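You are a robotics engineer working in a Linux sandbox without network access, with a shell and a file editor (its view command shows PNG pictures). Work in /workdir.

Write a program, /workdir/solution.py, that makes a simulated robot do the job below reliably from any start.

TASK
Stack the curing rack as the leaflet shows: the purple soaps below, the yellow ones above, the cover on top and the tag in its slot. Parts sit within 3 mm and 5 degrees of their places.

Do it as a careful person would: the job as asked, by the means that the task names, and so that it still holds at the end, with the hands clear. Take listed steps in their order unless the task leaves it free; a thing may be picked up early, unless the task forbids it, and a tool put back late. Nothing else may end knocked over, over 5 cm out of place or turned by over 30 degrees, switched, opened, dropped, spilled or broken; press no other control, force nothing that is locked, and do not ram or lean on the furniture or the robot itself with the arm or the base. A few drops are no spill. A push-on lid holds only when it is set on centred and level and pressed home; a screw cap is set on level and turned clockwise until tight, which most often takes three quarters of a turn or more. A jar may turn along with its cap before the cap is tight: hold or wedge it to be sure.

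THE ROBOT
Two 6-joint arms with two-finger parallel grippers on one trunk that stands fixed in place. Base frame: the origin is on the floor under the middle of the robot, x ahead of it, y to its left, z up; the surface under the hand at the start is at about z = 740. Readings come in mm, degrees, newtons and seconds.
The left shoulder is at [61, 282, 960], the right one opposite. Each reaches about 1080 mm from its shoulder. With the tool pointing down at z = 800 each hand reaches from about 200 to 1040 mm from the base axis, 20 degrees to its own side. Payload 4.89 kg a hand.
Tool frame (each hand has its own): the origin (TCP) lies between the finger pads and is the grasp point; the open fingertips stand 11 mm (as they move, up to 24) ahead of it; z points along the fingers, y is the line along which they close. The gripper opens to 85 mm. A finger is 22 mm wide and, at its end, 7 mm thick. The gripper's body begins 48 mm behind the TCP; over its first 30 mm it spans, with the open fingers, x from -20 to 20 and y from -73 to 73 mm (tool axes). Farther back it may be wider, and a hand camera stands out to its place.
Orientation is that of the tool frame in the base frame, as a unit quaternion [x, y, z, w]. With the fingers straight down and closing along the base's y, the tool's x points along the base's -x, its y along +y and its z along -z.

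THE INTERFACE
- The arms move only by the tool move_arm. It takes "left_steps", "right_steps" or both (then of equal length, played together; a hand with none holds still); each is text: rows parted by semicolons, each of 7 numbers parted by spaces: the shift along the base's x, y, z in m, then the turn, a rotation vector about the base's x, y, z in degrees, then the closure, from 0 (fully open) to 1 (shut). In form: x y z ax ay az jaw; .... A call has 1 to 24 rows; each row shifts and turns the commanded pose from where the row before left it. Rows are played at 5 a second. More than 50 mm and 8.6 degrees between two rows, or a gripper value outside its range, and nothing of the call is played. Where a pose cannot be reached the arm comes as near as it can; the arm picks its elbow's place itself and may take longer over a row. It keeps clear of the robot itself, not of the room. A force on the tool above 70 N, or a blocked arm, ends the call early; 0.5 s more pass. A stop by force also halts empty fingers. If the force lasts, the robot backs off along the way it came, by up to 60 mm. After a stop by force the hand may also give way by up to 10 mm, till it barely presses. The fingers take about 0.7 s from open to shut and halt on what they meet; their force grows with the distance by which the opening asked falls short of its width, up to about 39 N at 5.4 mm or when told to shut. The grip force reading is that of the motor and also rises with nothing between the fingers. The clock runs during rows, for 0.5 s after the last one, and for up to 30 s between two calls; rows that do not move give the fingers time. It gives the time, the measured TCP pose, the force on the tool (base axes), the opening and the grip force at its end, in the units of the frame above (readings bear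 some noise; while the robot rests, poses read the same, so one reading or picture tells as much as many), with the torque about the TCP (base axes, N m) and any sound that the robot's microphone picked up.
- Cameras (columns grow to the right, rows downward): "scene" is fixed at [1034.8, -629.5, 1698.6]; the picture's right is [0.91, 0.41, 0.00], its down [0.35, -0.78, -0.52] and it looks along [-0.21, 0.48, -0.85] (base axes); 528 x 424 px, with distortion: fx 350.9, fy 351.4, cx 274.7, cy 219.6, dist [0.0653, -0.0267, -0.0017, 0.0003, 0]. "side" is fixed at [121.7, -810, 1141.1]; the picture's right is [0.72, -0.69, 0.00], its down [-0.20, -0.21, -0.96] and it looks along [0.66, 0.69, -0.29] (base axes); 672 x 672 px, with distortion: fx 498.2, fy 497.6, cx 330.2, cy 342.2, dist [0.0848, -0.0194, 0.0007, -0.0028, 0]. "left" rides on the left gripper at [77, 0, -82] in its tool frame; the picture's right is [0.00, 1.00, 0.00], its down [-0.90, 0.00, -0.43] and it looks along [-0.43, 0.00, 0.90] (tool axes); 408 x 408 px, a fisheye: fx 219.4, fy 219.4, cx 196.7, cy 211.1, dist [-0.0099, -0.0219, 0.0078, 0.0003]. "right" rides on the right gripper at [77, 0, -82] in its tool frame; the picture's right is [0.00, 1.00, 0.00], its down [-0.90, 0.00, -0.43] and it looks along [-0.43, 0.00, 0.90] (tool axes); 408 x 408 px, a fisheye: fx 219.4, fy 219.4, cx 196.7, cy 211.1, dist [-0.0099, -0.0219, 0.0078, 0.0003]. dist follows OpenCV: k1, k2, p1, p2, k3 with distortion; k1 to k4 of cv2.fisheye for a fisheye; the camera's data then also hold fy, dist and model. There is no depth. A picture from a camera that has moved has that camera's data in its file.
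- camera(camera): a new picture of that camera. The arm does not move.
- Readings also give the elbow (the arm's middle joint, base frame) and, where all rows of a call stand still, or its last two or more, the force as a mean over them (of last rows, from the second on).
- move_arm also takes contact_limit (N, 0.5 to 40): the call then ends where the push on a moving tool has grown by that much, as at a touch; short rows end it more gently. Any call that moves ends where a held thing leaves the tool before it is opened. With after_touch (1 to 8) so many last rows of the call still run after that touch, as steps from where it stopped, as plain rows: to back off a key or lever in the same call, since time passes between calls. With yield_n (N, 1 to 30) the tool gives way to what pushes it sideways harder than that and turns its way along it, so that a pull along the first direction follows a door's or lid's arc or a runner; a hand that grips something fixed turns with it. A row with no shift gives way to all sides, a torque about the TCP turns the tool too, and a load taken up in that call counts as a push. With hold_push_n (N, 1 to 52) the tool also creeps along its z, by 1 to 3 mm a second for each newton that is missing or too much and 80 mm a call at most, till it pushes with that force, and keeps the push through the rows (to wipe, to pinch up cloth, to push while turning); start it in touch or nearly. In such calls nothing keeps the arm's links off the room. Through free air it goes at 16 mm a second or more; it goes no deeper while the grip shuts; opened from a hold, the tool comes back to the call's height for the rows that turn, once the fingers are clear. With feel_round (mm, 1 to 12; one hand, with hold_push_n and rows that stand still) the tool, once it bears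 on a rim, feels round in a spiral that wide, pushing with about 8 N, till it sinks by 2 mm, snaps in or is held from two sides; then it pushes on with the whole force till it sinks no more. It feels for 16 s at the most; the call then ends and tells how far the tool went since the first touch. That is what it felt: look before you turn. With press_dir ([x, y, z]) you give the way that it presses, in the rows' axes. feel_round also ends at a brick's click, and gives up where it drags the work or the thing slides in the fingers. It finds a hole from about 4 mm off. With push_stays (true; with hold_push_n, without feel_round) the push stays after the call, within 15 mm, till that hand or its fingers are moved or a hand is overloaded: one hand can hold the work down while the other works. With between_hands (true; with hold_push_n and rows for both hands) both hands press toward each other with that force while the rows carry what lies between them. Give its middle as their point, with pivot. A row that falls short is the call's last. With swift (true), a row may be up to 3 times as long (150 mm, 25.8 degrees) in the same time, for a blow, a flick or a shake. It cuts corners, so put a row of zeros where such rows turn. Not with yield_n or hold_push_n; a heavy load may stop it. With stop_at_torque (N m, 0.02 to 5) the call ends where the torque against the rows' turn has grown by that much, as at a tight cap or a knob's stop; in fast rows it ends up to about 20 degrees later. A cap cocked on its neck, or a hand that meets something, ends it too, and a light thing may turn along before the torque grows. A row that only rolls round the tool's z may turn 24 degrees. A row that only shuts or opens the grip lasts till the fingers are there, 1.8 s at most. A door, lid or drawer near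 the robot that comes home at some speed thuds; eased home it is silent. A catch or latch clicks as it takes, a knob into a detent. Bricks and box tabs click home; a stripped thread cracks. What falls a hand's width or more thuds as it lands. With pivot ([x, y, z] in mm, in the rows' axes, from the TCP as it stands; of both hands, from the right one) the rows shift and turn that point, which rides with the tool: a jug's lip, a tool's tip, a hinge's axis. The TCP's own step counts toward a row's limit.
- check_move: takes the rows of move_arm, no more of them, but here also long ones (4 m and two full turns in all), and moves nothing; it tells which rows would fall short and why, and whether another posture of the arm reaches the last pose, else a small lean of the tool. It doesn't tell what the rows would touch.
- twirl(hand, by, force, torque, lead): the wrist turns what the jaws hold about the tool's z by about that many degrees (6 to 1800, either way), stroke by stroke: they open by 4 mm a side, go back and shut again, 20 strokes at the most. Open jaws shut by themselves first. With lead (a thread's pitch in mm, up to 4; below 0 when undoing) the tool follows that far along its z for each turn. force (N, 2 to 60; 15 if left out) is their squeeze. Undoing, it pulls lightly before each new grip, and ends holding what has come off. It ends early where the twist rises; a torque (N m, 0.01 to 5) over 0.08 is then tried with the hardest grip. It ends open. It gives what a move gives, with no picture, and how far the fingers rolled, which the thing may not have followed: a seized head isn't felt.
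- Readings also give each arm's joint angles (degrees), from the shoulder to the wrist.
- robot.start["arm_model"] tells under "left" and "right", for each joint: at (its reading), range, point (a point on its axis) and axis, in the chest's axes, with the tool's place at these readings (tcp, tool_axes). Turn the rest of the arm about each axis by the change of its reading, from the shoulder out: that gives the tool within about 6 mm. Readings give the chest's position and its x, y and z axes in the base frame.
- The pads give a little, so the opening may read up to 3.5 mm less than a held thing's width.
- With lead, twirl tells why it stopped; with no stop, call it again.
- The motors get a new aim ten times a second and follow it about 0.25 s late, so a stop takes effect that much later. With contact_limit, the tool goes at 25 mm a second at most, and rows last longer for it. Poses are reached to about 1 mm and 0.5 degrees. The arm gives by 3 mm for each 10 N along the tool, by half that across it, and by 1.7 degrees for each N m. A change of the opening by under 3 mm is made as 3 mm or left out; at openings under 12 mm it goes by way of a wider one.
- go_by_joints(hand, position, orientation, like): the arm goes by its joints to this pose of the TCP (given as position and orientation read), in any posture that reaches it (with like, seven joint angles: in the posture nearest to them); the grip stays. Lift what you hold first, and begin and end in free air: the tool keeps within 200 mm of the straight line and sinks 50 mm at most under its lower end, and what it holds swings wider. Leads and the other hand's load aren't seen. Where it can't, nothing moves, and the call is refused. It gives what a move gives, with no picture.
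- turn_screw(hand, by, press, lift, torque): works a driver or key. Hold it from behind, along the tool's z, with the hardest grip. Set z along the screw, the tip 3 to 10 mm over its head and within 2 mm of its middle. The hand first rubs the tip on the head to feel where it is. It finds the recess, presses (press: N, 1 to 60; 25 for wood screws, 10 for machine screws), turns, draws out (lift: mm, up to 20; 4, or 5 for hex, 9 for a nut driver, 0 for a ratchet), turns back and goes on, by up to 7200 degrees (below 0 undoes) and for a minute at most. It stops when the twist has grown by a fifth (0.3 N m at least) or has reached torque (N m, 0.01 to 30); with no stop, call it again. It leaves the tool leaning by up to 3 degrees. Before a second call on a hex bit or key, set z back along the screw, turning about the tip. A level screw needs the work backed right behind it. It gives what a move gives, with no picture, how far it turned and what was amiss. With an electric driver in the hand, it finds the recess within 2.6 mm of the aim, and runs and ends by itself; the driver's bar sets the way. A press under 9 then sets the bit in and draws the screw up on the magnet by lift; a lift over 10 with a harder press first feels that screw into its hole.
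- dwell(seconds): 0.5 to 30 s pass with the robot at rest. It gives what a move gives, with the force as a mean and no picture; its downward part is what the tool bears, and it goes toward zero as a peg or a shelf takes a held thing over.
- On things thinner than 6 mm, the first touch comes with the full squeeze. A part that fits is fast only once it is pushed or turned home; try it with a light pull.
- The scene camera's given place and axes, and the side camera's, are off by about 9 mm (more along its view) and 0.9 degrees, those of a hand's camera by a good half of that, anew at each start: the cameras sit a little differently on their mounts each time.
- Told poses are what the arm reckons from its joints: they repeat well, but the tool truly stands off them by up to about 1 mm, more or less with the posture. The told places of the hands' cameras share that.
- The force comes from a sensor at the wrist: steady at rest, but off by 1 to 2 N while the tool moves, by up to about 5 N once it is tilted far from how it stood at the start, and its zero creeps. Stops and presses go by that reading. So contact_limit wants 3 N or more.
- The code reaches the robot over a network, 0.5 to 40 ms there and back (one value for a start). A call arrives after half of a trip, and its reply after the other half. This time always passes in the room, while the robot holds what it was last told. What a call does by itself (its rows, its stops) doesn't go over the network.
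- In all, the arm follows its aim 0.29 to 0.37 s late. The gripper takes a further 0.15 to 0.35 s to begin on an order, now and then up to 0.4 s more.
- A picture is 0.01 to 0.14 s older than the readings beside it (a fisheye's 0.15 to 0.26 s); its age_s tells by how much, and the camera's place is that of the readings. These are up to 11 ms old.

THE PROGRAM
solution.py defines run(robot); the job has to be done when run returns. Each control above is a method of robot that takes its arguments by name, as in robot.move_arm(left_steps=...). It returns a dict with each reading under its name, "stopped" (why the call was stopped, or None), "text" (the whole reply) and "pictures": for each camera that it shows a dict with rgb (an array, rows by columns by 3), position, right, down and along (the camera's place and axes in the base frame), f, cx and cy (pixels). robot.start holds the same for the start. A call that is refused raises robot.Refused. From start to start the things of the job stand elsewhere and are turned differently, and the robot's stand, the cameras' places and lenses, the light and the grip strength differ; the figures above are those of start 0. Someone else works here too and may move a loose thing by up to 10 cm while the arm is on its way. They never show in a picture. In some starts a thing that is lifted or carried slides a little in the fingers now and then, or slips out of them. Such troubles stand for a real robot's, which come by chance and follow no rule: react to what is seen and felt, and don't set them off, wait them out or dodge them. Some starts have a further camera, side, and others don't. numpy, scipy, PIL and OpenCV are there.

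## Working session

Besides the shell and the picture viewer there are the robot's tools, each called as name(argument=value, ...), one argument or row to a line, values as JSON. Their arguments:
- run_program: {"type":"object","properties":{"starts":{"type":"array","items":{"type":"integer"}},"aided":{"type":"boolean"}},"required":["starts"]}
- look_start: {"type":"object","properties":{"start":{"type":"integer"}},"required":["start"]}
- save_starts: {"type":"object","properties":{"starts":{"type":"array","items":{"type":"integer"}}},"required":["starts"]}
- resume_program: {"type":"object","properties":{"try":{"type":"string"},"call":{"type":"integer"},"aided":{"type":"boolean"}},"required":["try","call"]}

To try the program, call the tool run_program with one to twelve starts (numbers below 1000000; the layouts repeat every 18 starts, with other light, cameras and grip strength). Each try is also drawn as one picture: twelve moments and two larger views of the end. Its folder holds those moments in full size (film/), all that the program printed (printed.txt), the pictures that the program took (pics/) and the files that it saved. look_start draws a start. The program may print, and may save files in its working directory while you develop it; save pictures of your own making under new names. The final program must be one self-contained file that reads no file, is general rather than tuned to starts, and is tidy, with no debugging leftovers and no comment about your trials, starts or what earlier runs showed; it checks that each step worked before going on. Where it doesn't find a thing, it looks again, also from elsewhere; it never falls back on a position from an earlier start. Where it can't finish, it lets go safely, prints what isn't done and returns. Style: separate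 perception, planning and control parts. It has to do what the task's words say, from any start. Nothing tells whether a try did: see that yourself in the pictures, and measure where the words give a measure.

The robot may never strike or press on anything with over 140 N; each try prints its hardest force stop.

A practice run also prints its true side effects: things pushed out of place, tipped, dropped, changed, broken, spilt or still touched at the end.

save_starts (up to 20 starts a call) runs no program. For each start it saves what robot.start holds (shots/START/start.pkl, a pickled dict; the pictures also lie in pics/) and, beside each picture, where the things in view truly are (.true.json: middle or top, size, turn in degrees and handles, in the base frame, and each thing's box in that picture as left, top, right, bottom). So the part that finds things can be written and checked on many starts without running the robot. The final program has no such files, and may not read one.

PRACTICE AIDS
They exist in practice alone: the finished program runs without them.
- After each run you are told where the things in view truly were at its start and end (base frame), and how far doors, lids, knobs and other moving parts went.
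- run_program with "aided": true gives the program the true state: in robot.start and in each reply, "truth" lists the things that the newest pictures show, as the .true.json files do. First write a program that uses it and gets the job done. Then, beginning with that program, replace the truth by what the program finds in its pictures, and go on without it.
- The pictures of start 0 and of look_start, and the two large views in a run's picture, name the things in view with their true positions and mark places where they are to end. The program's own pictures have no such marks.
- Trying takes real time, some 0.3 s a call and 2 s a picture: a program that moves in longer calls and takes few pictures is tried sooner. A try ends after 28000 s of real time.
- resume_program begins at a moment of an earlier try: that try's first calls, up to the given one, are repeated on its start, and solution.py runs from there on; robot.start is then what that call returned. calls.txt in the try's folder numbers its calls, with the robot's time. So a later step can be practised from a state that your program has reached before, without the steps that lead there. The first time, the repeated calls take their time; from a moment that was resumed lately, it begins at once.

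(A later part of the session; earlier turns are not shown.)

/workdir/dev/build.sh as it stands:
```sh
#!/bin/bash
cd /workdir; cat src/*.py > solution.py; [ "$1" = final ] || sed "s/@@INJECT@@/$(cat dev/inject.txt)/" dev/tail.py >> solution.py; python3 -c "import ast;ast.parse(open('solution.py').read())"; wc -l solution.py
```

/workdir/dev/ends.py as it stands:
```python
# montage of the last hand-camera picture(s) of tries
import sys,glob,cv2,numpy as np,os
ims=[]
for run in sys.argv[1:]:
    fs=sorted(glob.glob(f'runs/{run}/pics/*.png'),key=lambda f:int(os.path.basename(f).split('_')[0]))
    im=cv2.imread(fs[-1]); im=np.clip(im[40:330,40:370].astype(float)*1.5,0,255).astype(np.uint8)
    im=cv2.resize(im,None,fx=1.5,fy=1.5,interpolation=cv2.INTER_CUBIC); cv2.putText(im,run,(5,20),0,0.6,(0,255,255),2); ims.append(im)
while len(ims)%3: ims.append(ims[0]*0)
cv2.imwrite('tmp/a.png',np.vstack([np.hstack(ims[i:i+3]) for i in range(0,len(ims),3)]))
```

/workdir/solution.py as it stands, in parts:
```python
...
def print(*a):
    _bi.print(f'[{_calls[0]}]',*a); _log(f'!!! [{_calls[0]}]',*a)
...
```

View /workdir/tmp/a.png

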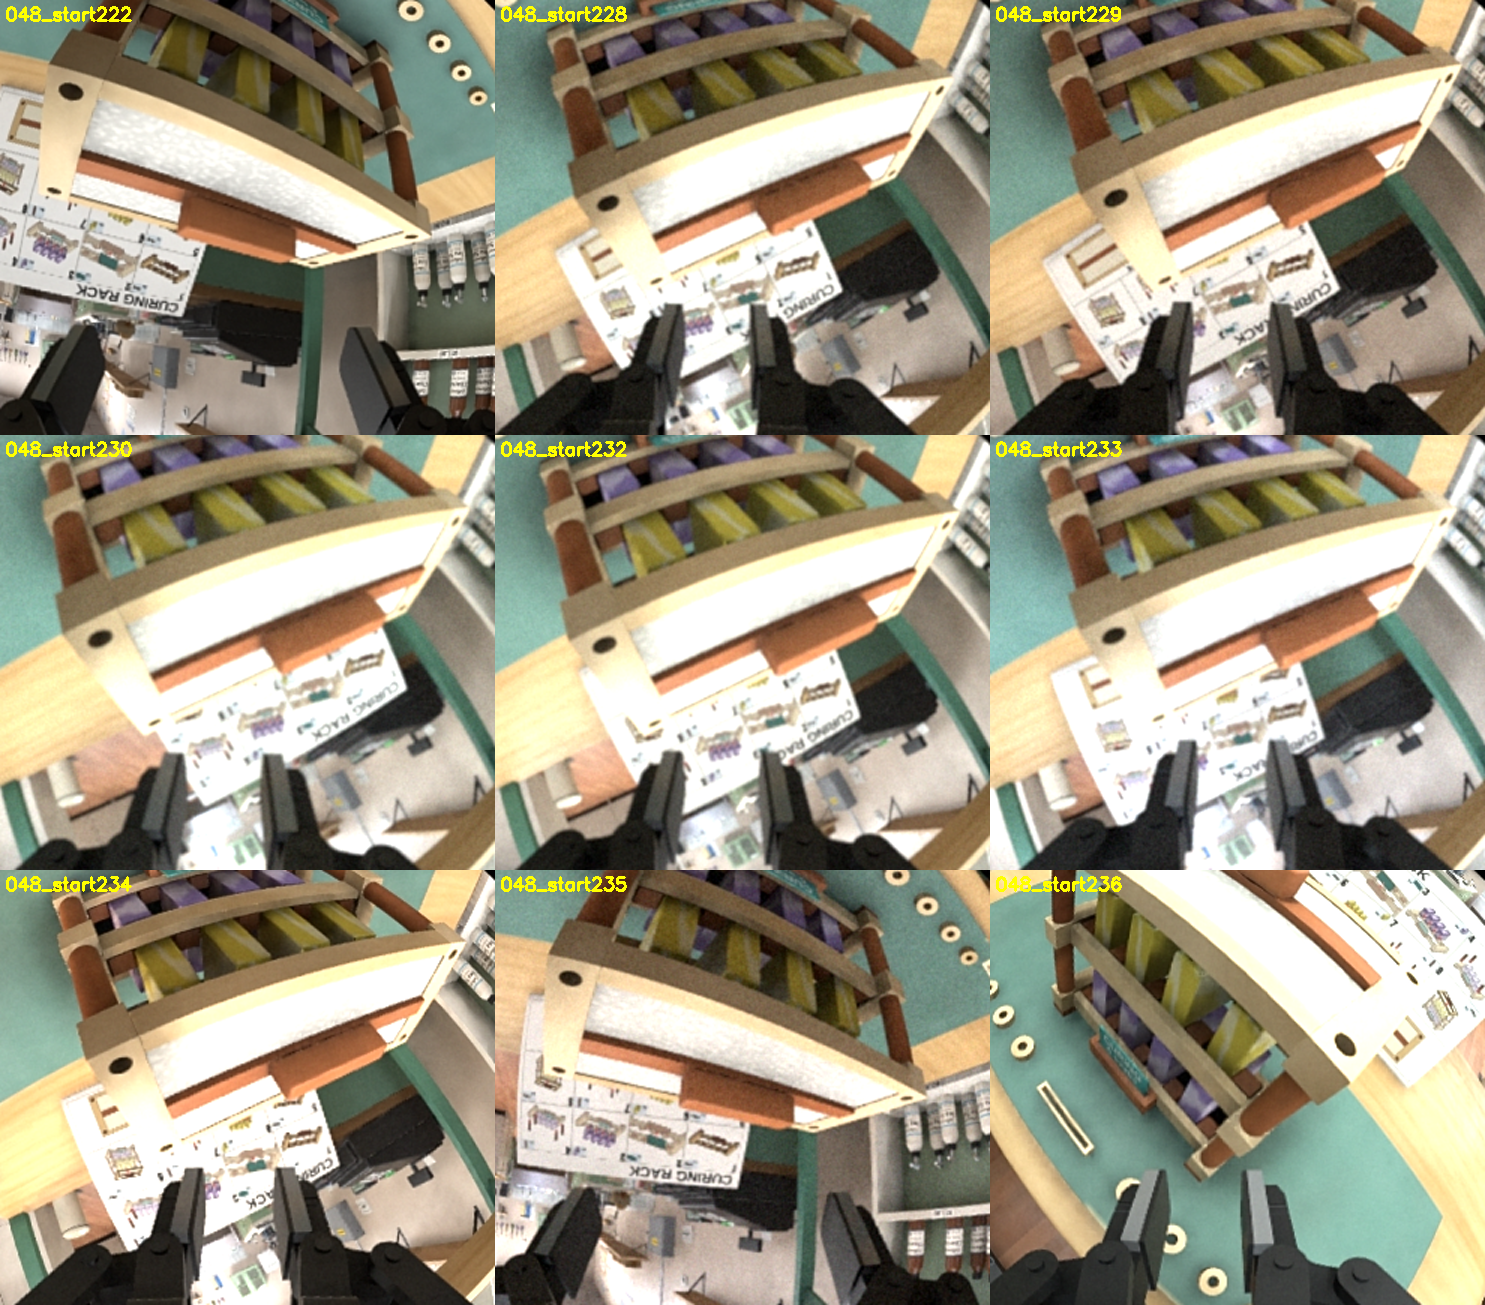

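```bash
cd /workdir && sed -i 's/im\[40:330,40:370\]/im[0:230,30:370]/' dev/ends.py && python3 dev/ends.py $(ls runs | grep ^048); grep -h -E "^review" runs/048*/log.txt | grep -oE "tg e[^|]*" | tr '\n' ';'
```

```text
tg e0.81 c0.71 n226 1.2/0.7 ;tg e0.56 c0.31 n233 2.1/0.2 ;tg e0.60 c0.65 n226 1.3/0.6 ;tg e0.41 c0.22 n231 2.8/0.3 ;tg e0.62 c0.67 n226 0.8/0.2 ;tg e0.44 c0.20 n233 1.4/0.1 ;tg e0.58 c0.68 n226 0.7/0.1 ;tg e0.51 c0.23 n233 1.0/0.7 ;tg e0.58 c0.65 n227 0.8/0.2 ;tg e0.40 c0.19 n235 1.3/0.5 ;tg e0.55 c0.70 n227 1.1/0.2 ;tg e0.55 c0.28 n229 2.4/0.9 ;tg e0.73 c0.73 n226 1.0/0.7 ;tg e0.54 c0.38 n230 1.3/0.5 ;tg e0.68 c0.71 n226 0.5/0.5 ;tg e0.42 c0.33 n232 1.0/0.4 ;tg e0.89 c0.73 n212 1.3/0.4 ;tg e0.61 c0.32 n235 1.8/0.3 ;
```

View /workdir/tmp/a.png

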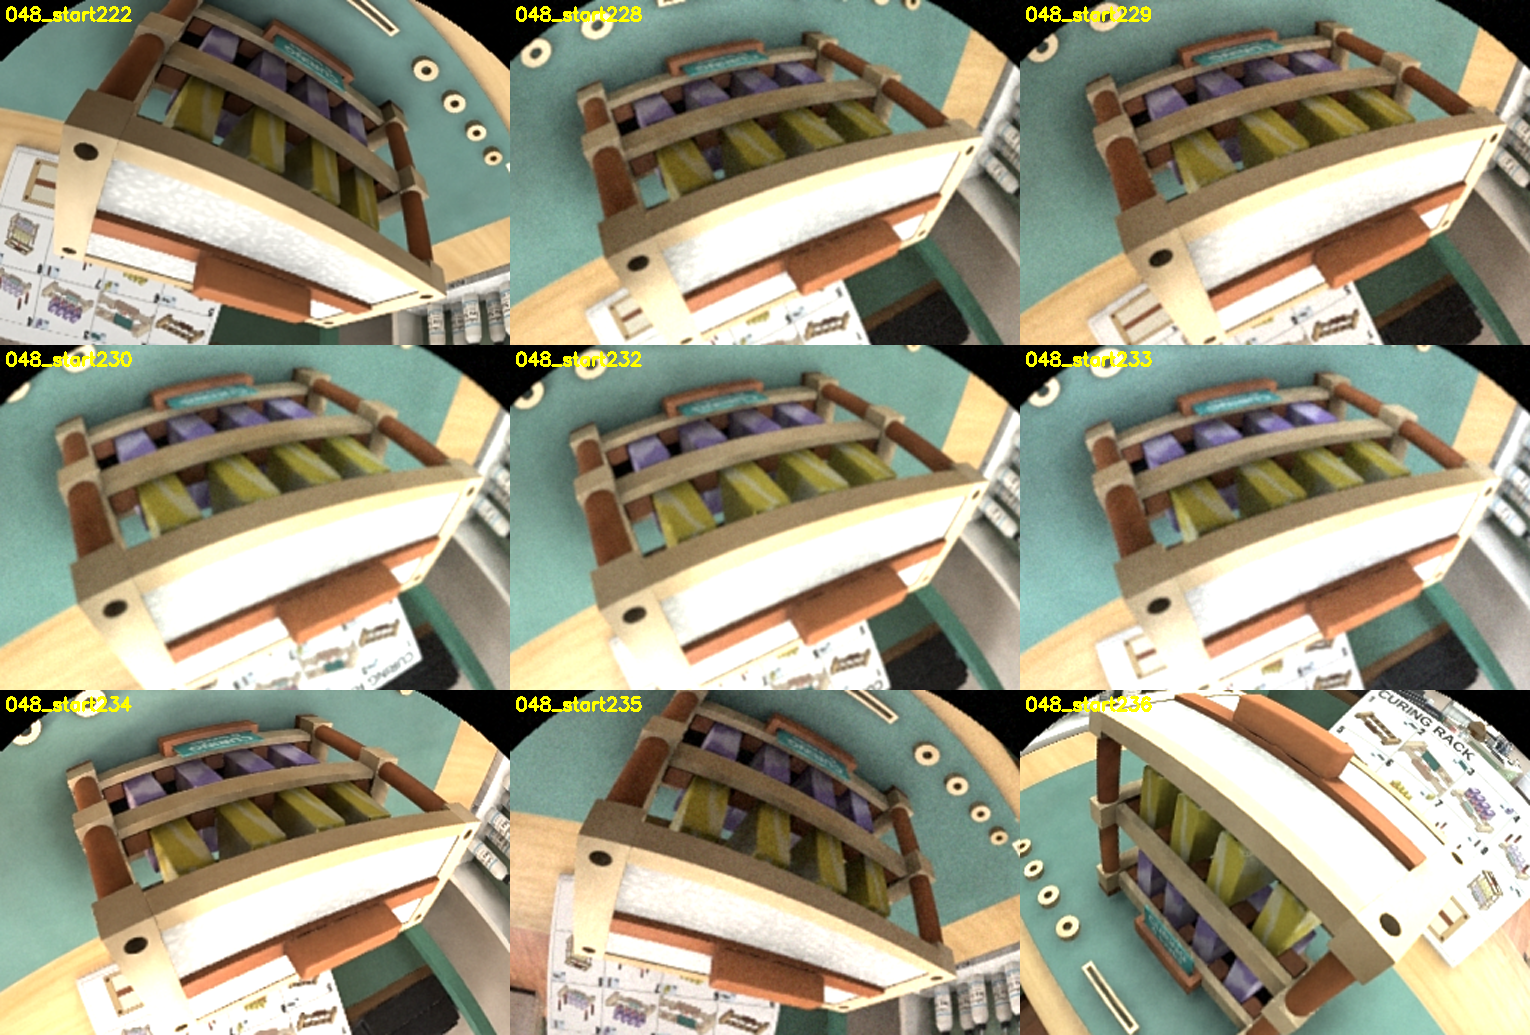

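```bash
cd /workdir && dev/build.sh final && head -30 solution.py && grep -nE "open\(|pickle|truth|start [0-9]|run [0-9]|trial[s ]|debug|TODO|print\(" solution.py | grep -v "trial\b" ; awk 'length>120' solution.py | wc -l; python3 - <<'E'
import ast,re
s=open('/workdir/solution.py').read(); t=ast.parse(s)
names=[]
for n in ast.walk(t):
    if isinstance(n,(ast.FunctionDef,ast.ClassDef)): names.append(n.name)
for n in t.body:
    if isinstance(n,ast.Assign):
        for x in n.targets: names+= [y.id for y in ast.walk(x) if isinstance(y,ast.Name)]
    if isinstance(n,(ast.Import,ast.ImportFrom)): names+=[a.asname or a.name for a in n.names]
print([n for n in set(names) if len(re.findall(r'\b'+n+r'\b',s))<2])
E
grep -n "#" solution.py | grep -v "# ====" | cut -c1-170
```

```text
2380 solution.py
"""Stacks the soap curing rack: tag, purple soaps, posts, tray, yellow soaps, posts, cover.

The file has five parts: geometry, models, perception, planning and control.
Lengths are in mm and angles in degrees; poses are 4 x 4 matrices in the robot's base frame.
"""
import contextlib
import copy
import functools
import itertools
from collections import namedtuple

import cv2
import numpy as np
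from scipy.optimize import least_squares
from scipy.spatial.transform import Rotation

HANDS = ("left", "right")
X, Y, Z = np.eye(3)


class Trouble(Exception):
    """A step did not work."""


# ======================================================================================
# Geometry
# ======================================================================================

def turn(vector):
    """The rotation matrix of a rotation vector in degrees."""
2355:                print(f"Trouble: {trouble}.")
2379:        print(f"Trouble: {trouble}.")
2380:    print("Not done: " + ", ".join(seat.name for seat in empty) + "." if empty else "The rack is stacked.")
0
['run', '__getitem__', 'least_squares']
26:# Geometry
176:# Models: the parts of the kit, the gripper and the arm
342:# The furniture, against the mat: the bench, the shelves at its left end, the board above its back,
343:# and the room in which the leaflet stands.
512:    LEAST_RADIUS = 200.0  # of the wrist, from the axis about which the whole arm swings
575:# Perception: pictures in, poses of parts out
578:MAT_HUE = (-0.22, -0.10)  # the logarithms of red and of blue over green
1383:# Planning: viewpoints, ways, grasps and the moves that bring a part to its place
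1492:MAKESHIFT = 3.0  # the cost of a grasp that is only good for fetching a part nearer
1612:    EASY = 6.0  # the cost up to which a move is made without looking for a better one
1613:    STOP = 2.0  # the cost of setting a part down on its way
1848:# Control: one arm's motions and pictures
1896:                shift, spin = shift.round(1), spin.round(2)  # as finely as the robot takes them
2021:# Control: looking round, taking and placing, and the job as a whole
```

```bash
cd /workdir && grep -n least_squares src/*.py dev/tail.py dev/env.py dev/sim.py dev/fake.py; sed -i '/from scipy.optimize import least_squares/d' src/00_head.py && dev/build.sh final && cp -r src tmp/src_049 && python3 -c "import solution; print(solution.run)" && rm -rf __pycache__
```

```text
src/00_head.py:14:from scipy.optimize import least_squares
2379 solution.py
<function run at 0x7f1788b78ea0>
```

run_program(
  starts=[300,301,302,303,304,305,306,307,308,309],
)

```text
start 300: the program ran to its end; ended at 1285 s after 520 calls; force stops 0; side effects: none; picture: runs/049_start300/film.png
truly, at the start (base frame, mm): curing rack base middle [804.0, -50.0, 766.0], turned -91.0 degrees; fresh lavender soap middle [779.0, 173.0, 762.0], turned 176.0 degrees; rack post middle [680.0, 46.0, 795.0], turned -91.0 degrees; fresh lavender soap middle [638.0, 306.0, 761.0], turned 179.0 degrees; rack post middle [681.0, 101.0, 795.0], turned -91.0 degrees; fresh lavender soap middle [771.0, 250.0, 778.0], turned -90.0 degrees; rack post middle [682.0, 156.0, 795.0], turned -91.0 degrees; fresh lavender soap middle [780.0, 333.0, 762.0], turned 176.0 degrees; rack post middle [682.0, 211.0, 795.0], turned -91.0 degrees; fresh lemongrass soap middle [765.0, -230.0, 778.0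], turned -88.0 degrees; rack post middle [678.0, -144.0, 795.0], turned -91.0 degrees; fresh lemongrass soap middle [665.0, -442.0, 762.0], turned -174.0 degrees; rack post middle [678.0, -199.0, 795.0], turned -91.0 degrees; fresh lemongrass soap middle [703.0, -357.0, 762.0], turned 176.0 degrees; rack post middle [677.0, -254.0, 795.0], turned -91.0 degrees; fresh lemongrass soap middle [776.0, -473.0, 762.0], turned -82.0 degrees
truly, at the end (base frame, mm): curing rack base middle [804.0, -50.0, 766.0], turned -91.0 degrees; fresh lavender soap middle [805.0, -74.0, 800.0], turned 89.0 degrees; rack post middle [752.0, 68.0, 818.0], turned -91.0 degrees; fresh lavender soap middle [805.0, -26.0, 800.0], turned 89.0 degrees; rack post middle [859.0, 66.0, 818.0], turned -90.0 degrees; fresh lavender soap middle [805.0, 21.0, 800.0], turned -91.0 degrees; rack post middle [751.0, 69.0, 912.0], turned -75.0 degrees; fresh lavender soap middle [804.0, -122.0, 800.0], turned 89.0 degrees; rack post middle [860.0, 67.0, 912.0], turned -106.0 degrees; fresh lemongrass soap middle [803.0, -122.0, 894.0], turned -91.0 degrees; rack post middle [749.0, -168.0, 818.0], turned -106.0 degrees; fresh lemongrass soap middle [805.0, 22.0, 894.0], turned -90.0 degrees; rack post middle [857.0, -169.0, 818.0], turned -106.0 degrees; fresh lemongrass soap middle [805.0, -27.0, 894.0], turned -91.0 degrees; rack post middle [749.0, -168.0, 912.0], turned -105.0 degrees; fresh lemongrass soap middle [804.0, -75.0, 894.0], turned -90.0 degrees
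The rack is stacked.

start 301: the program ran to its end; ended at 1405 s after 549 calls; force stops 0; side effects: none; picture: runs/049_start301/film.png
truly, at the start (base frame, mm): curing rack base middle [809.0, 33.0, 766.0], turned -89.0 degrees; fresh lavender soap middle [654.0, 385.0, 762.0], turned -178.0 degrees; rack post middle [682.0, 125.0, 795.0], turned -89.0 degrees; fresh lavender soap middle [753.0, 211.0, 762.0], turned 172.0 degrees; rack post middle [681.0, 180.0, 795.0], turned -89.0 degrees; fresh lavender soap middle [763.0, 362.0, 762.0], turned 172.0 degrees; rack post middle [680.0, 235.0, 795.0], turned -89.0 degrees; fresh lavender soap middle [763.0, 461.0, 762.0], turned 91.0 degrees; rack post middle [678.0, 290.0, 795.0], turned -89.0 degrees; fresh lemongrass soap middle [777.0, -148.0, 778.0], turned -86.0 degrees; rack post middle [687.0, -65.0, 795.0], turned -89.0 degrees; fresh lemongrass soap middle [643.0, -257.0, 760.0], turned -179.0 degrees; rack post middle [688.0, -120.0, 795.0], turned -89.0 degrees; fresh lemongrass soap middle [773.0, -248.0, 762.0], turned 172.0 degrees; rack post middle [690.0, -175.0, 795.0], turned -89.0 degrees; fresh lemongrass soap middle [795.0, -362.0, 762.0], turned -76.0 degrees
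truly, at the end (base frame, mm): curing rack base middle [809.0, 34.0, 766.0], turned -89.0 degrees; fresh lavender soap middle [810.0, 57.0, 800.0], turned 91.0 degrees; rack post middle [753.0, 151.0, 818.0], turned -73.0 degrees; fresh lavender soap middle [809.0, 106.0, 800.0], turned 90.0 degrees; rack post middle [861.0, 153.0, 818.0], turned -73.0 degrees; fresh lavender soap middle [812.0, -39.0, 800.0], turned -89.0 degrees; rack post middle [753.0, 150.0, 912.0], turned -73.0 degrees; fresh lavender soap middle [810.0, 10.0, 800.0], turned 91.0 degrees; rack post middle [862.0, 152.0, 912.0], turned -104.0 degrees; fresh lemongrass soap middle [811.0, -39.0, 894.0], turned -89.0 degrees; rack post middle [759.0, -85.0, 818.0], turned -89.0 degrees; fresh lemongrass soap middle [811.0, 9.0, 894.0], turned 92.0 degrees; rack post middle [866.0, -83.0, 818.0], turned -61.0 degrees; fresh lemongrass soap middle [809.0, 57.0, 894.0], turned -89.0 degrees; rack post middle [758.0, -86.0, 912.0], turned -104.0 degrees; fresh lemongrass soap middle [808.0, 106.0, 894.0], turned -89.0 degrees
The rack is stacked.

start 302: the program ran to its end; ended at 1317 s after 528 calls; force stops 0; side effects: none; picture: runs/049_start302/film.png
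truly, at the start (base frame, mm): curing rack base middle [761.0, -17.0, 766.0], turned -90.0 degrees; fresh lavender soap middle [725.0, 163.0, 778.0], turned -87.0 degrees; rack post middle [637.0, 79.0, 795.0], turned -90.0 degrees; fresh lavender soap middle [725.0, 223.0, 778.0], turned -92.0 degrees; rack post middle [637.0, 134.0, 795.0], turned -90.0 degrees; fresh lavender soap middle [725.0, 283.0, 778.0], turned -89.0 degrees; rack post middle [637.0, 189.0, 795.0], turned -90.0 degrees; fresh lavender soap middle [726.0, 343.0, 778.0], turned -93.0 degrees; rack post middle [637.0, 244.0, 795.0], turned -90.0 degrees; fresh lemongrass soap middle [689.0, -454.0, 761.0], turned -90.0 degrees; rack post middle [636.0, -111.0, 795.0], turned -90.0 degrees; fresh lemongrass soap middle [718.0, -204.0, 762.0], turned -177.0 degrees; rack post middle [636.0, -166.0, 795.0], turned -90.0 degrees; fresh lemongrass soap middle [723.0, -317.0, 778.0], turned -89.0 degrees; rack post middle [636.0, -221.0, 795.0], turned -90.0 degrees; fresh lemongrass soap middle [627.0, -356.0, 762.0], turned 156.0 degrees
truly, at the end (base frame, mm): curing rack base middle [761.0, -17.0, 766.0], turned -90.0 degrees; fresh lavender soap middle [762.0, 55.0, 800.0], turned -90.0 degrees; rack post middle [708.0, 101.0, 818.0], turned -90.0 degrees; fresh lavender soap middle [762.0, -41.0, 800.0], turned -90.0 degrees; rack post middle [816.0, 100.0, 818.0], turned -74.0 degrees; fresh lavender soap middle [761.0, 7.0, 800.0], turned -91.0 degrees; rack post middle [707.0, 101.0, 912.0], turned -105.0 degrees; fresh lavender soap middle [761.0, -88.0, 800.0], turned -90.0 degrees; rack post middle [816.0, 101.0, 912.0], turned -106.0 degrees; fresh lemongrass soap middle [762.0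, 6.0, 894.0], turned -91.0 degrees; rack post middle [707.0, -134.0, 818.0], turned -90.0 degrees; fresh lemongrass soap middle [761.0, -42.0, 894.0], turned -91.0 degrees; rack post middle [815.0, -136.0, 818.0], turned -105.0 degrees; fresh lemongrass soap middle [760.0, -89.0, 894.0], turned -90.0 degrees; rack post middle [707.0, -135.0, 912.0], turned -105.0 degrees; fresh lemongrass soap middle [761.0, 55.0, 894.0], turned -90.0 degrees
The rack is stacked.

start 303: the program ran to its end; ended at 1372 s after 553 calls; force stops 0; side effects: none; picture: runs/049_start303/film.png
truly, at the start (base frame, mm): curing rack base middle [804.0, 35.0, 766.0], turned -90.0 degrees; fresh lavender soap middle [768.0, 215.0, 778.0], turned -87.0 degrees; rack post middle [680.0, 130.0, 795.0], turned -90.0 degrees; fresh lavender soap middle [768.0, 275.0, 778.0], turned -92.0 degrees; rack post middle [680.0, 185.0, 795.0], turned -90.0 degrees; fresh lavender soap middle [768.0, 335.0, 778.0], turned -89.0 degrees; rack post middle [680.0, 240.0, 795.0], turned -90.0 degrees; fresh lavender soap middle [751.0, 448.0, 762.0], turned 99.0 degrees; rack post middle [680.0, 295.0, 795.0], turned -90.0 degrees; fresh lemongrass soap middle [673.0, -303.0, 762.0], turned 78.0 degrees; rack post middle [680.0, -60.0, 795.0], turned -90.0 degrees; fresh lemongrass soap middle [750.0, -146.0, 762.0], turned -180.0 degrees; rack post middle [680.0, -115.0, 795.0], turned -90.0 degrees; fresh lemongrass soap middle [768.0, -265.0, 778.0], turned -89.0 degrees; rack post middle [680.0, -170.0, 795.0], turned -90.0 degrees; fresh lemongrass soap middle [768.0, -325.0, 778.0], turned -93.0 degrees
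truly, at the end (base frame, mm): curing rack base middle [804.0, 35.0, 766.0], turned -90.0 degrees; fresh lavender soap middle [805.0, 108.0, 800.0], turned -90.0 degrees; rack post middle [752.0, 153.0, 818.0], turned -75.0 degrees; fresh lavender soap middle [806.0, 11.0, 800.0], turned -90.0 degrees; rack post middle [859.0, 153.0, 818.0], turned -75.0 degrees; fresh lavender soap middle [806.0, 59.0, 800.0], turned -90.0 degrees; rack post middle [751.0, 154.0, 912.0], turned -75.0 degrees; fresh lavender soap middle [805.0, -38.0, 800.0], turned 90.0 degrees; rack post middle [860.0, 153.0, 912.0], turned -105.0 degrees; fresh lemongrass soap middle [805.0, 108.0, 894.0], turned -90.0 degrees; rack post middle [751.0, -83.0, 818.0], turned -90.0 degrees; fresh lemongrass soap middle [805.0, 10.0, 894.0], turned -90.0 degrees; rack post middle [859.0, -83.0, 818.0], turned -106.0 degrees; fresh lemongrass soap middle [804.0, -36.0, 894.0], turned -90.0 degrees; rack post middle [751.0, -83.0, 912.0], turned -105.0 degrees; fresh lemongrass soap middle [804.0, 59.0, 894.0], turned -90.0 degrees
The rack is stacked.

start 304: the program ran to its end; ended at 1344 s after 539 calls; force stops 0; side effects: none; picture: runs/049_start304/film.png
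truly, at the start (base frame, mm): curing rack base middle [754.0, 35.0, 766.0], turned -90.0 degrees; fresh lavender soap middle [673.0, 303.0, 762.0], turned 172.0 degrees; rack post middle [630.0, 130.0, 795.0], turned -90.0 degrees; fresh lavender soap middle [689.0, 451.0, 762.0], turned 90.0 degrees; rack post middle [630.0, 185.0, 795.0], turned -90.0 degrees; fresh lavender soap middle [760.0, 298.0, 762.0], turned 172.0 degrees; rack post middle [630.0, 240.0, 795.0], turned -90.0 degrees; fresh lavender soap middle [701.0, 387.0, 762.0], turned 172.0 degrees; rack post middle [630.0, 295.0, 795.0], turned -90.0 degrees; fresh lemongrass soap middle [616.0, -293.0, 762.0], turned 167.0 degrees; rack post middle [630.0, -60.0, 795.0], turned -90.0 degrees; fresh lemongrass soap middle [699.0, -253.0, 762.0], turned 172.0 degrees; rack post middle [630.0, -115.0, 795.0], turned -90.0 degrees; fresh lemongrass soap middle [738.0, -142.0, 762.0], turned 172.0 degrees; rack post middle [630.0, -170.0, 795.0], turned -90.0 degrees; fresh lemongrass soap middle [687.0, -407.0, 760.0], turned -90.0 degrees
truly, at the end (base frame, mm): curing rack base middle [754.0, 35.0, 766.0], turned -90.0 degrees; fresh lavender soap middle [755.0, 11.0, 800.0], turned 90.0 degrees; rack post middle [701.0, 153.0, 818.0], turned -89.0 degrees; fresh lavender soap middle [754.0, 59.0, 800.0], turned 90.0 degrees; rack post middle [809.0, 153.0, 818.0], turned -74.0 degrees; fresh lavender soap middle [755.0, 106.0, 800.0], turned 90.0 degrees; rack post middle [701.0, 153.0, 912.0], turned -75.0 degrees; fresh lavender soap middle [755.0, -38.0, 800.0], turned -90.0 degrees; rack post middle [809.0, 153.0, 912.0], turned -105.0 degrees; fresh lemongrass soap middle [755.0,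 107.0, 894.0], turned 90.0 degrees; rack post middle [701.0, -83.0, 818.0], turned -89.0 degrees; fresh lemongrass soap middle [756.0, 11.0, 894.0], turned -90.0 degrees; rack post middle [809.0, -83.0, 818.0], turned -104.0 degrees; fresh lemongrass soap middle [756.0, -37.0, 894.0], turned -89.0 degrees; rack post middle [702.0, -83.0, 912.0], turned -89.0 degrees; fresh lemongrass soap middle [755.0, 60.0, 894.0], turned -90.0 degrees
The rack is stacked.

start 305: the program ran to its end; ended at 1347 s after 540 calls; force stops 0; side effects: none; picture: runs/049_start305/film.png
truly, at the start (base frame, mm): curing rack base middle [754.0, -65.0, 766.0], turned -90.0 degrees; fresh lavender soap middle [581.0, 49.0, 760.0], turned -180.0 degrees; rack post middle [630.0, 30.0, 795.0], turned -90.0 degrees; fresh lavender soap middle [618.0, 304.0, 762.0], turned -177.0 degrees; rack post middle [630.0, 85.0, 795.0], turned -90.0 degrees; fresh lavender soap middle [718.0, 235.0, 778.0], turned -89.0 degrees; rack post middle [630.0, 140.0, 795.0], turned -90.0 degrees; fresh lavender soap middle [706.0, 330.0, 762.0], turned 122.0 degrees; rack post middle [630.0, 195.0, 795.0], turned -90.0 degrees; fresh lemongrass soap middle [736.0, -500.0, 761.0], turned -90.0 degrees; rack post middle [630.0, -160.0, 795.0], turned -90.0 degrees; fresh lemongrass soap middle [718.0, -305.0, 778.0], turned -92.0 degrees; rack post middle [630.0, -215.0, 795.0], turned -90.0 degrees; fresh lemongrass soap middle [726.0, -362.0, 762.0], turned -176.0 degrees; rack post middle [630.0, -270.0, 795.0], turned -90.0 degrees; fresh lemongrass soap middle [619.0, -421.0, 762.0], turned 177.0 degrees
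truly, at the end (base frame, mm): curing rack base middle [754.0, -65.0, 766.0], turned -90.0 degrees; fresh lavender soap middle [756.0, -42.0, 800.0], turned -90.0 degrees; rack post middle [701.0, 53.0, 818.0], turned -90.0 degrees; fresh lavender soap middle [755.0, -89.0, 800.0], turned 90.0 degrees; rack post middle [809.0, 53.0, 818.0], turned -75.0 degrees; fresh lavender soap middle [755.0, 8.0, 800.0], turned -90.0 degrees; rack post middle [701.0, 52.0, 912.0], turned -90.0 degrees; fresh lavender soap middle [755.0, -137.0, 800.0], turned 90.0 degrees; rack post middle [810.0, 52.0, 912.0], turned -93.0 degrees; fresh lemongrass soap middle [755.0, 7.0, 894.0], turned -90.0 degrees; rack post middle [701.0, -183.0, 818.0], turned -105.0 degrees; fresh lemongrass soap middle [756.0, -137.0, 894.0], turned -90.0 degrees; rack post middle [809.0, -183.0, 818.0], turned -105.0 degrees; fresh lemongrass soap middle [755.0, -90.0, 894.0], turned -90.0 degrees; rack post middle [702.0, -184.0, 912.0], turned -105.0 degrees; fresh lemongrass soap middle [755.0, -42.0, 894.0], turned -90.0 degrees
The rack is stacked.

start 306: the program ran to its end; ended at 1285 s after 514 calls; force stops 0; side effects: none; picture: runs/049_start306/film.png
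truly, at the start (base frame, mm): curing rack base middle [796.0, -60.0, 766.0], turned -91.0 degrees; fresh lavender soap middle [771.0, 176.0, 762.0], turned -179.0 degrees; rack post middle [673.0, 37.0, 795.0], turned -91.0 degrees; fresh lavender soap middle [628.0, 297.0, 760.0], turned 179.0 degrees; rack post middle [674.0, 92.0, 795.0], turned -91.0 degrees; fresh lavender soap middle [765.0, 240.0, 778.0], turned -90.0 degrees; rack post middle [675.0, 147.0, 795.0], turned -91.0 degrees; fresh lavender soap middle [766.0, 300.0, 778.0], turned -94.0 degrees; rack post middle [676.0, 202.0, 795.0], turned -91.0 degrees; fresh lemongrass soap middle [808.0, -392.0, 762.0], turned -179.0 degrees; rack post middle [670.0, -153.0, 795.0], turned -91.0 degrees; fresh lemongrass soap middle [756.0, -300.0, 778.0], turned -93.0 degrees; rack post middle [669.0, -208.0, 795.0], turned -91.0 degrees; fresh lemongrass soap middle [662.0, -463.0, 762.0], turned 178.0 degrees; rack post middle [668.0, -263.0, 795.0], turned -91.0 degrees; fresh lemongrass soap middle [760.0, -482.0, 762.0], turned -95.0 degrees
truly, at the end (base frame, mm): curing rack base middle [796.0, -60.0, 766.0], turned -91.0 degrees; fresh lavender soap middle [797.0, -85.0, 800.0], turned 89.0 degrees; rack post middle [744.0, 58.0, 818.0], turned -91.0 degrees; fresh lavender soap middle [795.0, -133.0, 800.0], turned 89.0 degrees; rack post middle [852.0, 56.0, 818.0], turned -92.0 degrees; fresh lavender soap middle [797.0, -36.0, 800.0], turned -91.0 degrees; rack post middle [745.0, 58.0, 912.0], turned -91.0 degrees; fresh lavender soap middle [798.0, 12.0, 800.0], turned -91.0 degrees; rack post middle [853.0, 57.0, 912.0], turned -106.0 degrees; fresh lemongrass soap middle [796.0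, -84.0, 894.0], turned -91.0 degrees; rack post middle [740.0, -177.0, 818.0], turned -106.0 degrees; fresh lemongrass soap middle [795.0, -132.0, 894.0], turned -91.0 degrees; rack post middle [849.0, -179.0, 818.0], turned -106.0 degrees; fresh lemongrass soap middle [798.0, 12.0, 894.0], turned -91.0 degrees; rack post middle [740.0, -177.0, 912.0], turned -106.0 degrees; fresh lemongrass soap middle [798.0, -37.0, 894.0], turned -91.0 degrees
The rack is stacked.

start 307: the program ran to its end; ended at 1388 s after 552 calls; force stops 0; side effects: none; picture: runs/049_start307/film.png
truly, at the start (base frame, mm): curing rack base middle [854.0, -65.0, 766.0], turned -90.0 degrees; fresh lavender soap middle [796.0, 137.0, 762.0], turned 179.0 degrees; rack post middle [730.0, 30.0, 795.0], turned -90.0 degrees; fresh lavender soap middle [701.0, 280.0, 762.0], turned 159.0 degrees; rack post middle [730.0, 85.0, 795.0], turned -90.0 degrees; fresh lavender soap middle [818.0, 235.0, 778.0], turned -89.0 degrees; rack post middle [730.0, 140.0, 795.0], turned -90.0 degrees; fresh lavender soap middle [819.0, 325.0, 762.0], turned 140.0 degrees; rack post middle [730.0, 195.0, 795.0], turned -90.0 degrees; fresh lemongrass soap middle [818.0, -245.0, 778.0], turned -87.0 degrees; rack post middle [730.0, -160.0, 795.0], turned -90.0 degrees; fresh lemongrass soap middle [720.0, -440.0, 762.0], turned 169.0 degrees; rack post middle [730.0, -215.0, 795.0], turned -90.0 degrees; fresh lemongrass soap middle [818.0, -365.0, 778.0], turned -89.0 degrees; rack post middle [730.0, -270.0, 795.0], turned -90.0 degrees; fresh lemongrass soap middle [801.0, -313.0, 762.0], turned 179.0 degrees
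truly, at the end (base frame, mm): curing rack base middle [854.0, -65.0, 766.0], turned -90.0 degrees; fresh lavender soap middle [855.0, -41.0, 800.0], turned 90.0 degrees; rack post middle [801.0, 53.0, 818.0], turned -76.0 degrees; fresh lavender soap middle [855.0, -138.0, 800.0], turned -90.0 degrees; rack post middle [909.0, 53.0, 818.0], turned -121.0 degrees; fresh lavender soap middle [855.0, 8.0, 800.0], turned -90.0 degrees; rack post middle [801.0, 52.0, 912.0], turned -76.0 degrees; fresh lavender soap middle [855.0, -89.0, 800.0], turned 90.0 degrees; rack post middle [909.0, 52.0, 912.0], turned -91.0 degrees; fresh lemongrass soap middle [855.0, -89.0, 894.0], turned -90.0 degrees; rack post middle [801.0, -184.0, 818.0], turned -106.0 degrees; fresh lemongrass soap middle [855.0, 7.0, 894.0], turned -90.0 degrees; rack post middle [909.0, -183.0, 818.0], turned -76.0 degrees; fresh lemongrass soap middle [855.0, -137.0, 894.0], turned -90.0 degrees; rack post middle [801.0, -184.0, 912.0], turned -106.0 degrees; fresh lemongrass soap middle [854.0, -42.0, 894.0], turned -90.0 degrees
The rack is stacked.

start 308: the program ran to its end; ended at 78 s after 8 calls; force stops 0; side effects: none; picture: runs/049_start308/film.png
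truly, at the start (base frame, mm): curing rack base middle [588.0, 474.0, 766.0], turned -45.0 degrees; fresh lavender soap middle [436.0, 576.0, 778.0], turned -42.0 degrees; rack post middle [433.0, 454.0, 795.0], turned -45.0 degrees; fresh lavender soap middle [242.0, 603.0, 762.0], turned -174.0 degrees; rack post middle [395.0, 493.0, 795.0], turned -45.0 degrees; fresh lavender soap middle [411.0, 654.0, 762.0], turned -139.0 degrees; rack post middle [356.0, 532.0, 795.0], turned -45.0 degrees; fresh lavender soap middle [309.0, 762.0, 762.0], turned 156.0 degrees; rack post middle [317.0, 571.0, 795.0], turned -45.0 degrees; fresh lemongrass soap middle [689.0, 320.0, 778.0], turned -42.0 degrees; rack post middle [567.0, 319.0, 795.0], turned -45.0 degrees; fresh lemongrass soap middle [732.0, 278.0, 778.0], turned -47.0 degrees; rack post middle [606.0, 280.0, 795.0], turned -45.0 degrees; fresh lemongrass soap middle [701.0, 117.0, 761.0], turned -135.0 degrees; rack post middle [645.0, 241.0, 795.0], turned -45.0 degrees; fresh lemongrass soap middle [839.0, 221.0, 762.0], turned -139.0 degrees
truly, at the end (base frame, mm): curing rack base middle [588.0, 474.0, 766.0], turned -45.0 degrees; fresh lavender soap middle [436.0, 576.0, 778.0], turned -42.0 degrees; rack post middle [433.0, 454.0, 795.0], turned -45.0 degrees; fresh lavender soap middle [242.0, 603.0, 762.0], turned -174.0 degrees; rack post middle [395.0, 493.0, 795.0], turned -45.0 degrees; fresh lavender soap middle [411.0, 654.0, 762.0], turned -139.0 degrees; rack post middle [356.0, 532.0, 795.0], turned -45.0 degrees; fresh lavender soap middle [309.0, 762.0, 762.0], turned 156.0 degrees; rack post middle [317.0, 571.0, 795.0], turned -45.0 degrees; fresh lemongrass soap middle [689.0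, 320.0, 778.0], turned -42.0 degrees; rack post middle [567.0, 319.0, 795.0], turned -45.0 degrees; fresh lemongrass soap middle [732.0, 278.0, 778.0], turned -47.0 degrees; rack post middle [606.0, 280.0, 795.0], turned -45.0 degrees; fresh lemongrass soap middle [701.0, 117.0, 761.0], turned -135.0 degrees; rack post middle [645.0, 241.0, 795.0], turned -45.0 degrees; fresh lemongrass soap middle [839.0, 221.0, 762.0], turned -139.0 degrees
Trouble: no tag can be brought to its place.
Trouble: no tag can be brought to its place.
Trouble: no tag can be brought to its place.
Trouble: no tag can be brought to its place.
Trouble: no tag can be brought to its place.
Trouble: no tag can be brought to its place.
Trouble: the left arm has no free way.
Not done: tag, purple soap 1, purple soap 2, purple soap 3, purple soap 4, lower post 1, lower post 2, lower post 3, lower post 4, tray, yellow soap 1, yellow soap 2, yellow soap 3, yellow soap 4, upper post 1, upper post 2, upper post 3, upper post 4, cover.

start 309: the program ran to its end; ended at 1373 s after 558 calls; force stops 0; side effects: none; picture: runs/049_start309/film.png
truly, at the start (base frame, mm): curing rack base middle [854.0, -65.0, 766.0], turned -90.0 degrees; fresh lavender soap middle [794.0, 105.0, 762.0], turned 180.0 degrees; rack post middle [730.0, 30.0, 795.0], turned -90.0 degrees; fresh lavender soap middle [818.0, 175.0, 778.0], turned -92.0 degrees; rack post middle [730.0, 85.0, 795.0], turned -90.0 degrees; fresh lavender soap middle [818.0, 235.0, 778.0], turned -89.0 degrees; rack post middle [730.0, 140.0, 795.0], turned -90.0 degrees; fresh lavender soap middle [833.0, 373.0, 761.0], turned 90.0 degrees; rack post middle [730.0, 195.0, 795.0], turned -90.0 degrees;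 fresh lemongrass soap middle [818.0, -245.0, 778.0], turned -87.0 degrees; rack post middle [730.0, -160.0, 795.0], turned -90.0 degrees; fresh lemongrass soap middle [691.0, -427.0, 762.0], turned -178.0 degrees; rack post middle [730.0, -215.0, 795.0], turned -90.0 degrees; fresh lemongrass soap middle [830.0, -330.0, 762.0], turned 180.0 degrees; rack post middle [730.0, -270.0, 795.0], turned -90.0 degrees; fresh lemongrass soap middle [834.0, -460.0, 762.0], turned -91.0 degrees
truly, at the end (base frame, mm): curing rack base middle [854.0, -65.0, 766.0], turned -90.0 degrees; fresh lavender soap middle [856.0, -137.0, 800.0], turned 90.0 degrees; rack post middle [801.0, 54.0, 818.0], turned -75.0 degrees; fresh lavender soap middle [855.0, 8.0, 800.0], turned -90.0 degrees; rack post middle [909.0, 53.0, 818.0], turned -120.0 degrees; fresh lavender soap middle [856.0, -40.0, 800.0], turned -90.0 degrees; rack post middle [801.0, 54.0, 912.0], turned -75.0 degrees; fresh lavender soap middle [855.0, -89.0, 800.0], turned 91.0 degrees; rack post middle [909.0, 54.0, 912.0], turned -90.0 degrees; fresh lemongrass soap middle [854.0, -137.0, 894.0], turned -90.0 degrees; rack post middle [801.0, -182.0, 818.0], turned -105.0 degrees; fresh lemongrass soap middle [856.0, 8.0, 894.0], turned -90.0 degrees; rack post middle [909.0, -183.0, 818.0], turned -75.0 degrees; fresh lemongrass soap middle [855.0, -88.0, 894.0], turned -90.0 degrees; rack post middle [801.0, -182.0, 912.0], turned -105.0 degrees; fresh lemongrass soap middle [855.0, -41.0, 894.0], turned -90.0 degrees
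The rack is stacked.
```

```bash
cd /workdir; cut -c1-200 runs/049_start308/calls.txt; ls runs/049_start308/pics; sed -n 1,125p src/40_planning.py
```

```text
1 6.7 s move_arm
2 8.0 s move_arm
3 23.1 s move_arm
4 34.0 s move_arm
5 44.8 s move_arm
6 55.4 s move_arm
7 66.7 s move_arm
8 78.2 s move_arm
000_left.json
000_left.png
000_right.json
000_right.png
000_scene.json
000_scene.png
000_side.json
000_side.png
# ======================================================================================
# Planning: viewpoints, ways, grasps and the moves that bring a part to its place
# ======================================================================================

class Space:
    """The room that one arm has among the obstacles, with what it carries (in the tool frame)."""

    LINK_MARGIN = 12.0

    def __init__(self, kinematics, obstacles, hand, load=None):
        self.kinematics, self.obstacles, self.hand, self.load = kinematics, obstacles, hand, load

    def gap(self, tool, enough=15.0):
        """The least distance from the obstacles, up to `enough`."""
        links = self.kinematics.links(tool, self.kinematics.posture(tool))
        moving = [self.hand.at(tool), links.grown(self.LINK_MARGIN)]
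        if self.load is not None:
            moving.append(self.load.at(tool))
        return Boxes.join(moving).gap(self.obstacles, enough)

    def shaft_gap(self, tool, enough):
        """The least gap at a pose and on the straight way up from it."""
        least = enough
        for rise in (0, 30, 60):
            least = least if least < 0 else self.gap(moved(tool, rise * lifting_way(tool)), least)
        return least

    def inward(self, point):
        return unit((self.kinematics.shoulder - point) * (1, 1, 0))

    def raised(self, tool, height):
        """The pose at no less than a height, drawn in or pushed out as far as the arm's reach demands."""
        pose = moved(tool, max(0.0, height - tool[2, 3]) * Z)
        wrist, angles, _, _ = self.kinematics.posture(pose)
        least = min(6.0, self.kinematics.posture(tool).ease) - 1e-6
        easier = self.inward(wrist) * np.sign(norm(wrist - self.kinematics.shoulder) - 550)
        for distance in range(0, 300, 10):
            pose = self.kinematics.tool(wrist + distance * easier, angles, pose[2, 3])
            if self.kinematics.posture(pose).ease >= least:
                break
        return pose

    def leg(self, start, end):
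        """Poses from one to another, with the wrist on a straight line and its angles changing evenly."""
        a, b = self.kinematics.posture(start), self.kinematics.posture(end)
        travel = max(norm(b.wrist - a.wrist), norm(end[:3, 3] - start[:3, 3]))
        count = int(np.ceil(max(travel / 20, np.abs(b.angles - a.angles).sum() / 4) - 0.01))
        return [self.kinematics.tool(a.wrist + s * (b.wrist - a.wrist), a.angles + s * (b.angles - a.angles),
                                     start[2, 3] + s * (end[2, 3] - start[2, 3]))
                for s in np.linspace(0, 1, count + 1)[1:]]

    def above(self, tool, height):
        """The height of the TCP at which the hand and its load are all above a height."""
        carried = Boxes.join([self.hand] + ([] if self.load is None else [self.load]))
        return height + tool[2, 3] - carried.at(tool).corners()[:, 2].min()

    def hover(self, tool, height):
        """A pose over another, or a little short of it, with the hand and its load above a height and in the clear."""
        lowest = self.above(tool, height)
        poses = (self.raised(moved(tool, back * self.inward(tool[:3, 3])), lowest + rise)
                 for back in (0, 50, 100) for rise in range(0, 150, 10))
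        return next((pose for pose in poses if self.gap(pose) >= 15), self.raised(tool, lowest))

    def way(self, start, goal, floor):
        """The lowest free way from pose to pose as a list of legs, or None; a long one stays above the floor."""
        at_start, at_goal = self.gap(start), self.gap(goal)
        low, ease = min(start[2, 3], goal[2, 3]), min(0.0, self.kinematics.posture(start).ease) - 3
        if norm((goal - start)[:2, 3]) > 80:
            low = max(low, self.above(start, floor), self.above(goal, floor))
        for wanted, rise in itertools.product((15.0, 6.0), range(0, 330, 30)):
            corners = [start, self.raised(start, low + rise), self.raised(goal, low + rise), goal]
            legs = [self.leg(a, b) for a, b in zip(corners, corners[1:])]
            needed = np.minimum(wanted, (at_start, wanted, at_goal)) - 0.5
            if all(self.kinematics.posture(pose).ease > ease and self.gap(pose) >= least
                   for n in (1, 0, 2) for pose, least in zip(legs[n], itertools.repeat(needed[n]))):
                return [leg for leg in legs if leg]
        return None

    def effort(self, start, goal):
        a, b = self.kinematics.posture(start), self.kinematics.posture(goal)
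        return norm(b.wrist - a.wrist) / 400 + np.abs(b.angles - a.angles).sum() / 150


def looking(eye, target, twist):
    """The pose of a tool whose camera, from a place, has a target in the clear above the fingers."""
    pointing = unit(target - eye)
    closing = unit(cross(pointing, turn(twist * Z) @ -X))
    axes = tool_axes(closing, pointing)
    return frame(eye - axes @ CAMERA_ON_TOOL[:3, 3], axes)


def viewpoint(space, now, eye, target, twists=range(-180, 180, 30), stray=200):
    """A free pose from which to look at a target, with the camera as near to a place as can be."""
    for drawn_in, rise in sorted(itertools.product(range(0, stray + 1, 40), (0, 50, 100)), key=sum):
        poses = [looking(eye + drawn_in * space.inward(eye) + rise * Z, target, twist) for twist in twists]
        for pose in sorted(poses, key=lambda p: space.effort(now, p)):
            if space.kinematics.posture(pose).ease > 8 and space.gap(pose, 30) >= 30:
                return pose
    return None


def parking(kinematics, bench):
    """The pose, drawn back from the bench and clear of the furniture, in which an idle arm waits."""
    space = Space(kinematics, bench.obstacles(), gripper(round(FULL_OPENING)))
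    poses = [kinematics.tool(kinematics.shoulder + turn(angle * Z) @ (reach, kinematics.offset, 0), (0, 0, 0), 1030)
             for angle in range(-20, 21, 10) for reach in (400, 480)]
    return max(poses, key=lambda pose: (space.gap(pose, 60), norm(pose[:3, 3] - bench.mat.position)))


Grasp = namedtuple("Grasp", "pose width cost")
MAKESHIFT = 3.0  # the cost of a grasp that is only good for fetching a part nearer


def grasps_round(shape, closing, width, spots, tilts, depths, cost=0.0):
    """Grasps that close along one axis of a part, tilted about it, with the fingertips so deep past a spot."""
    down = -Z if closing[2] == 0 else -Y
    for (rank, spot), tilt, (shallow, depth), side in itertools.product(
            enumerate(spots), tilts, enumerate(depths), (1, -1)):
        pointing = turn(tilt * closing) @ down
        pose = frame(spot + (depth - fingertip(width)) * pointing, tool_axes(side * closing, pointing))
        if Boxes.join([fingers(round(width + 8))[2:], PALM, COLLAR, HAND_CAMERA]).at(pose).gap(shape.hull, 3) > 2:
            yield Grasp(pose, width, cost + 0.35 * rank + 0.25 * shallow)


def distinct(shape, grasps):
```

View /workdir/runs/049_start308/film.png

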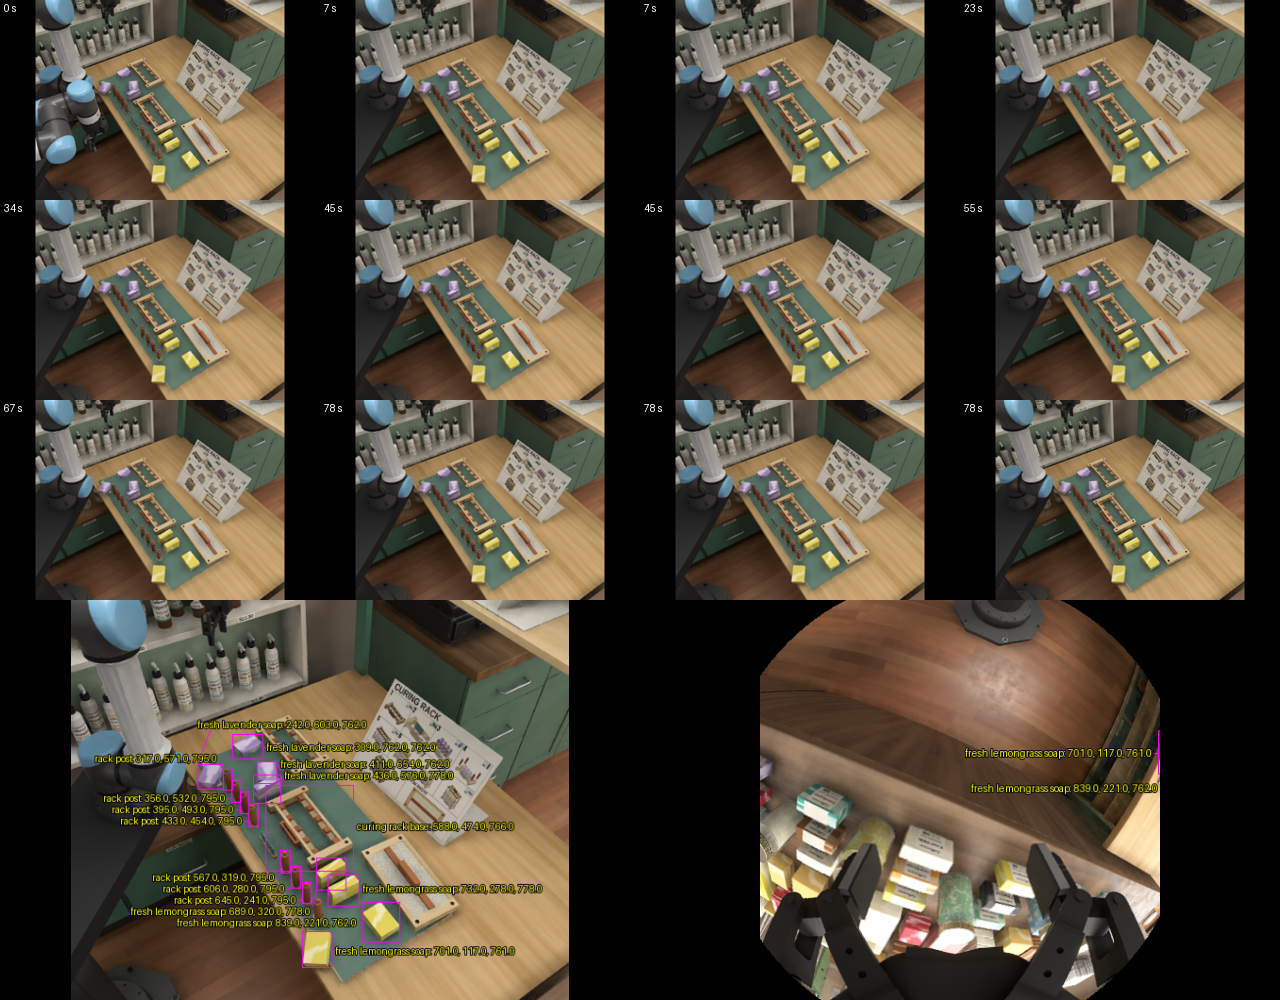

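save_starts(
  starts=[308],
)

```text
shots/308: start.pkl, pics/000_scene.true.json, pics/000_right.true.json, pics/000_left.true.json, pics/000_side.true.json
```

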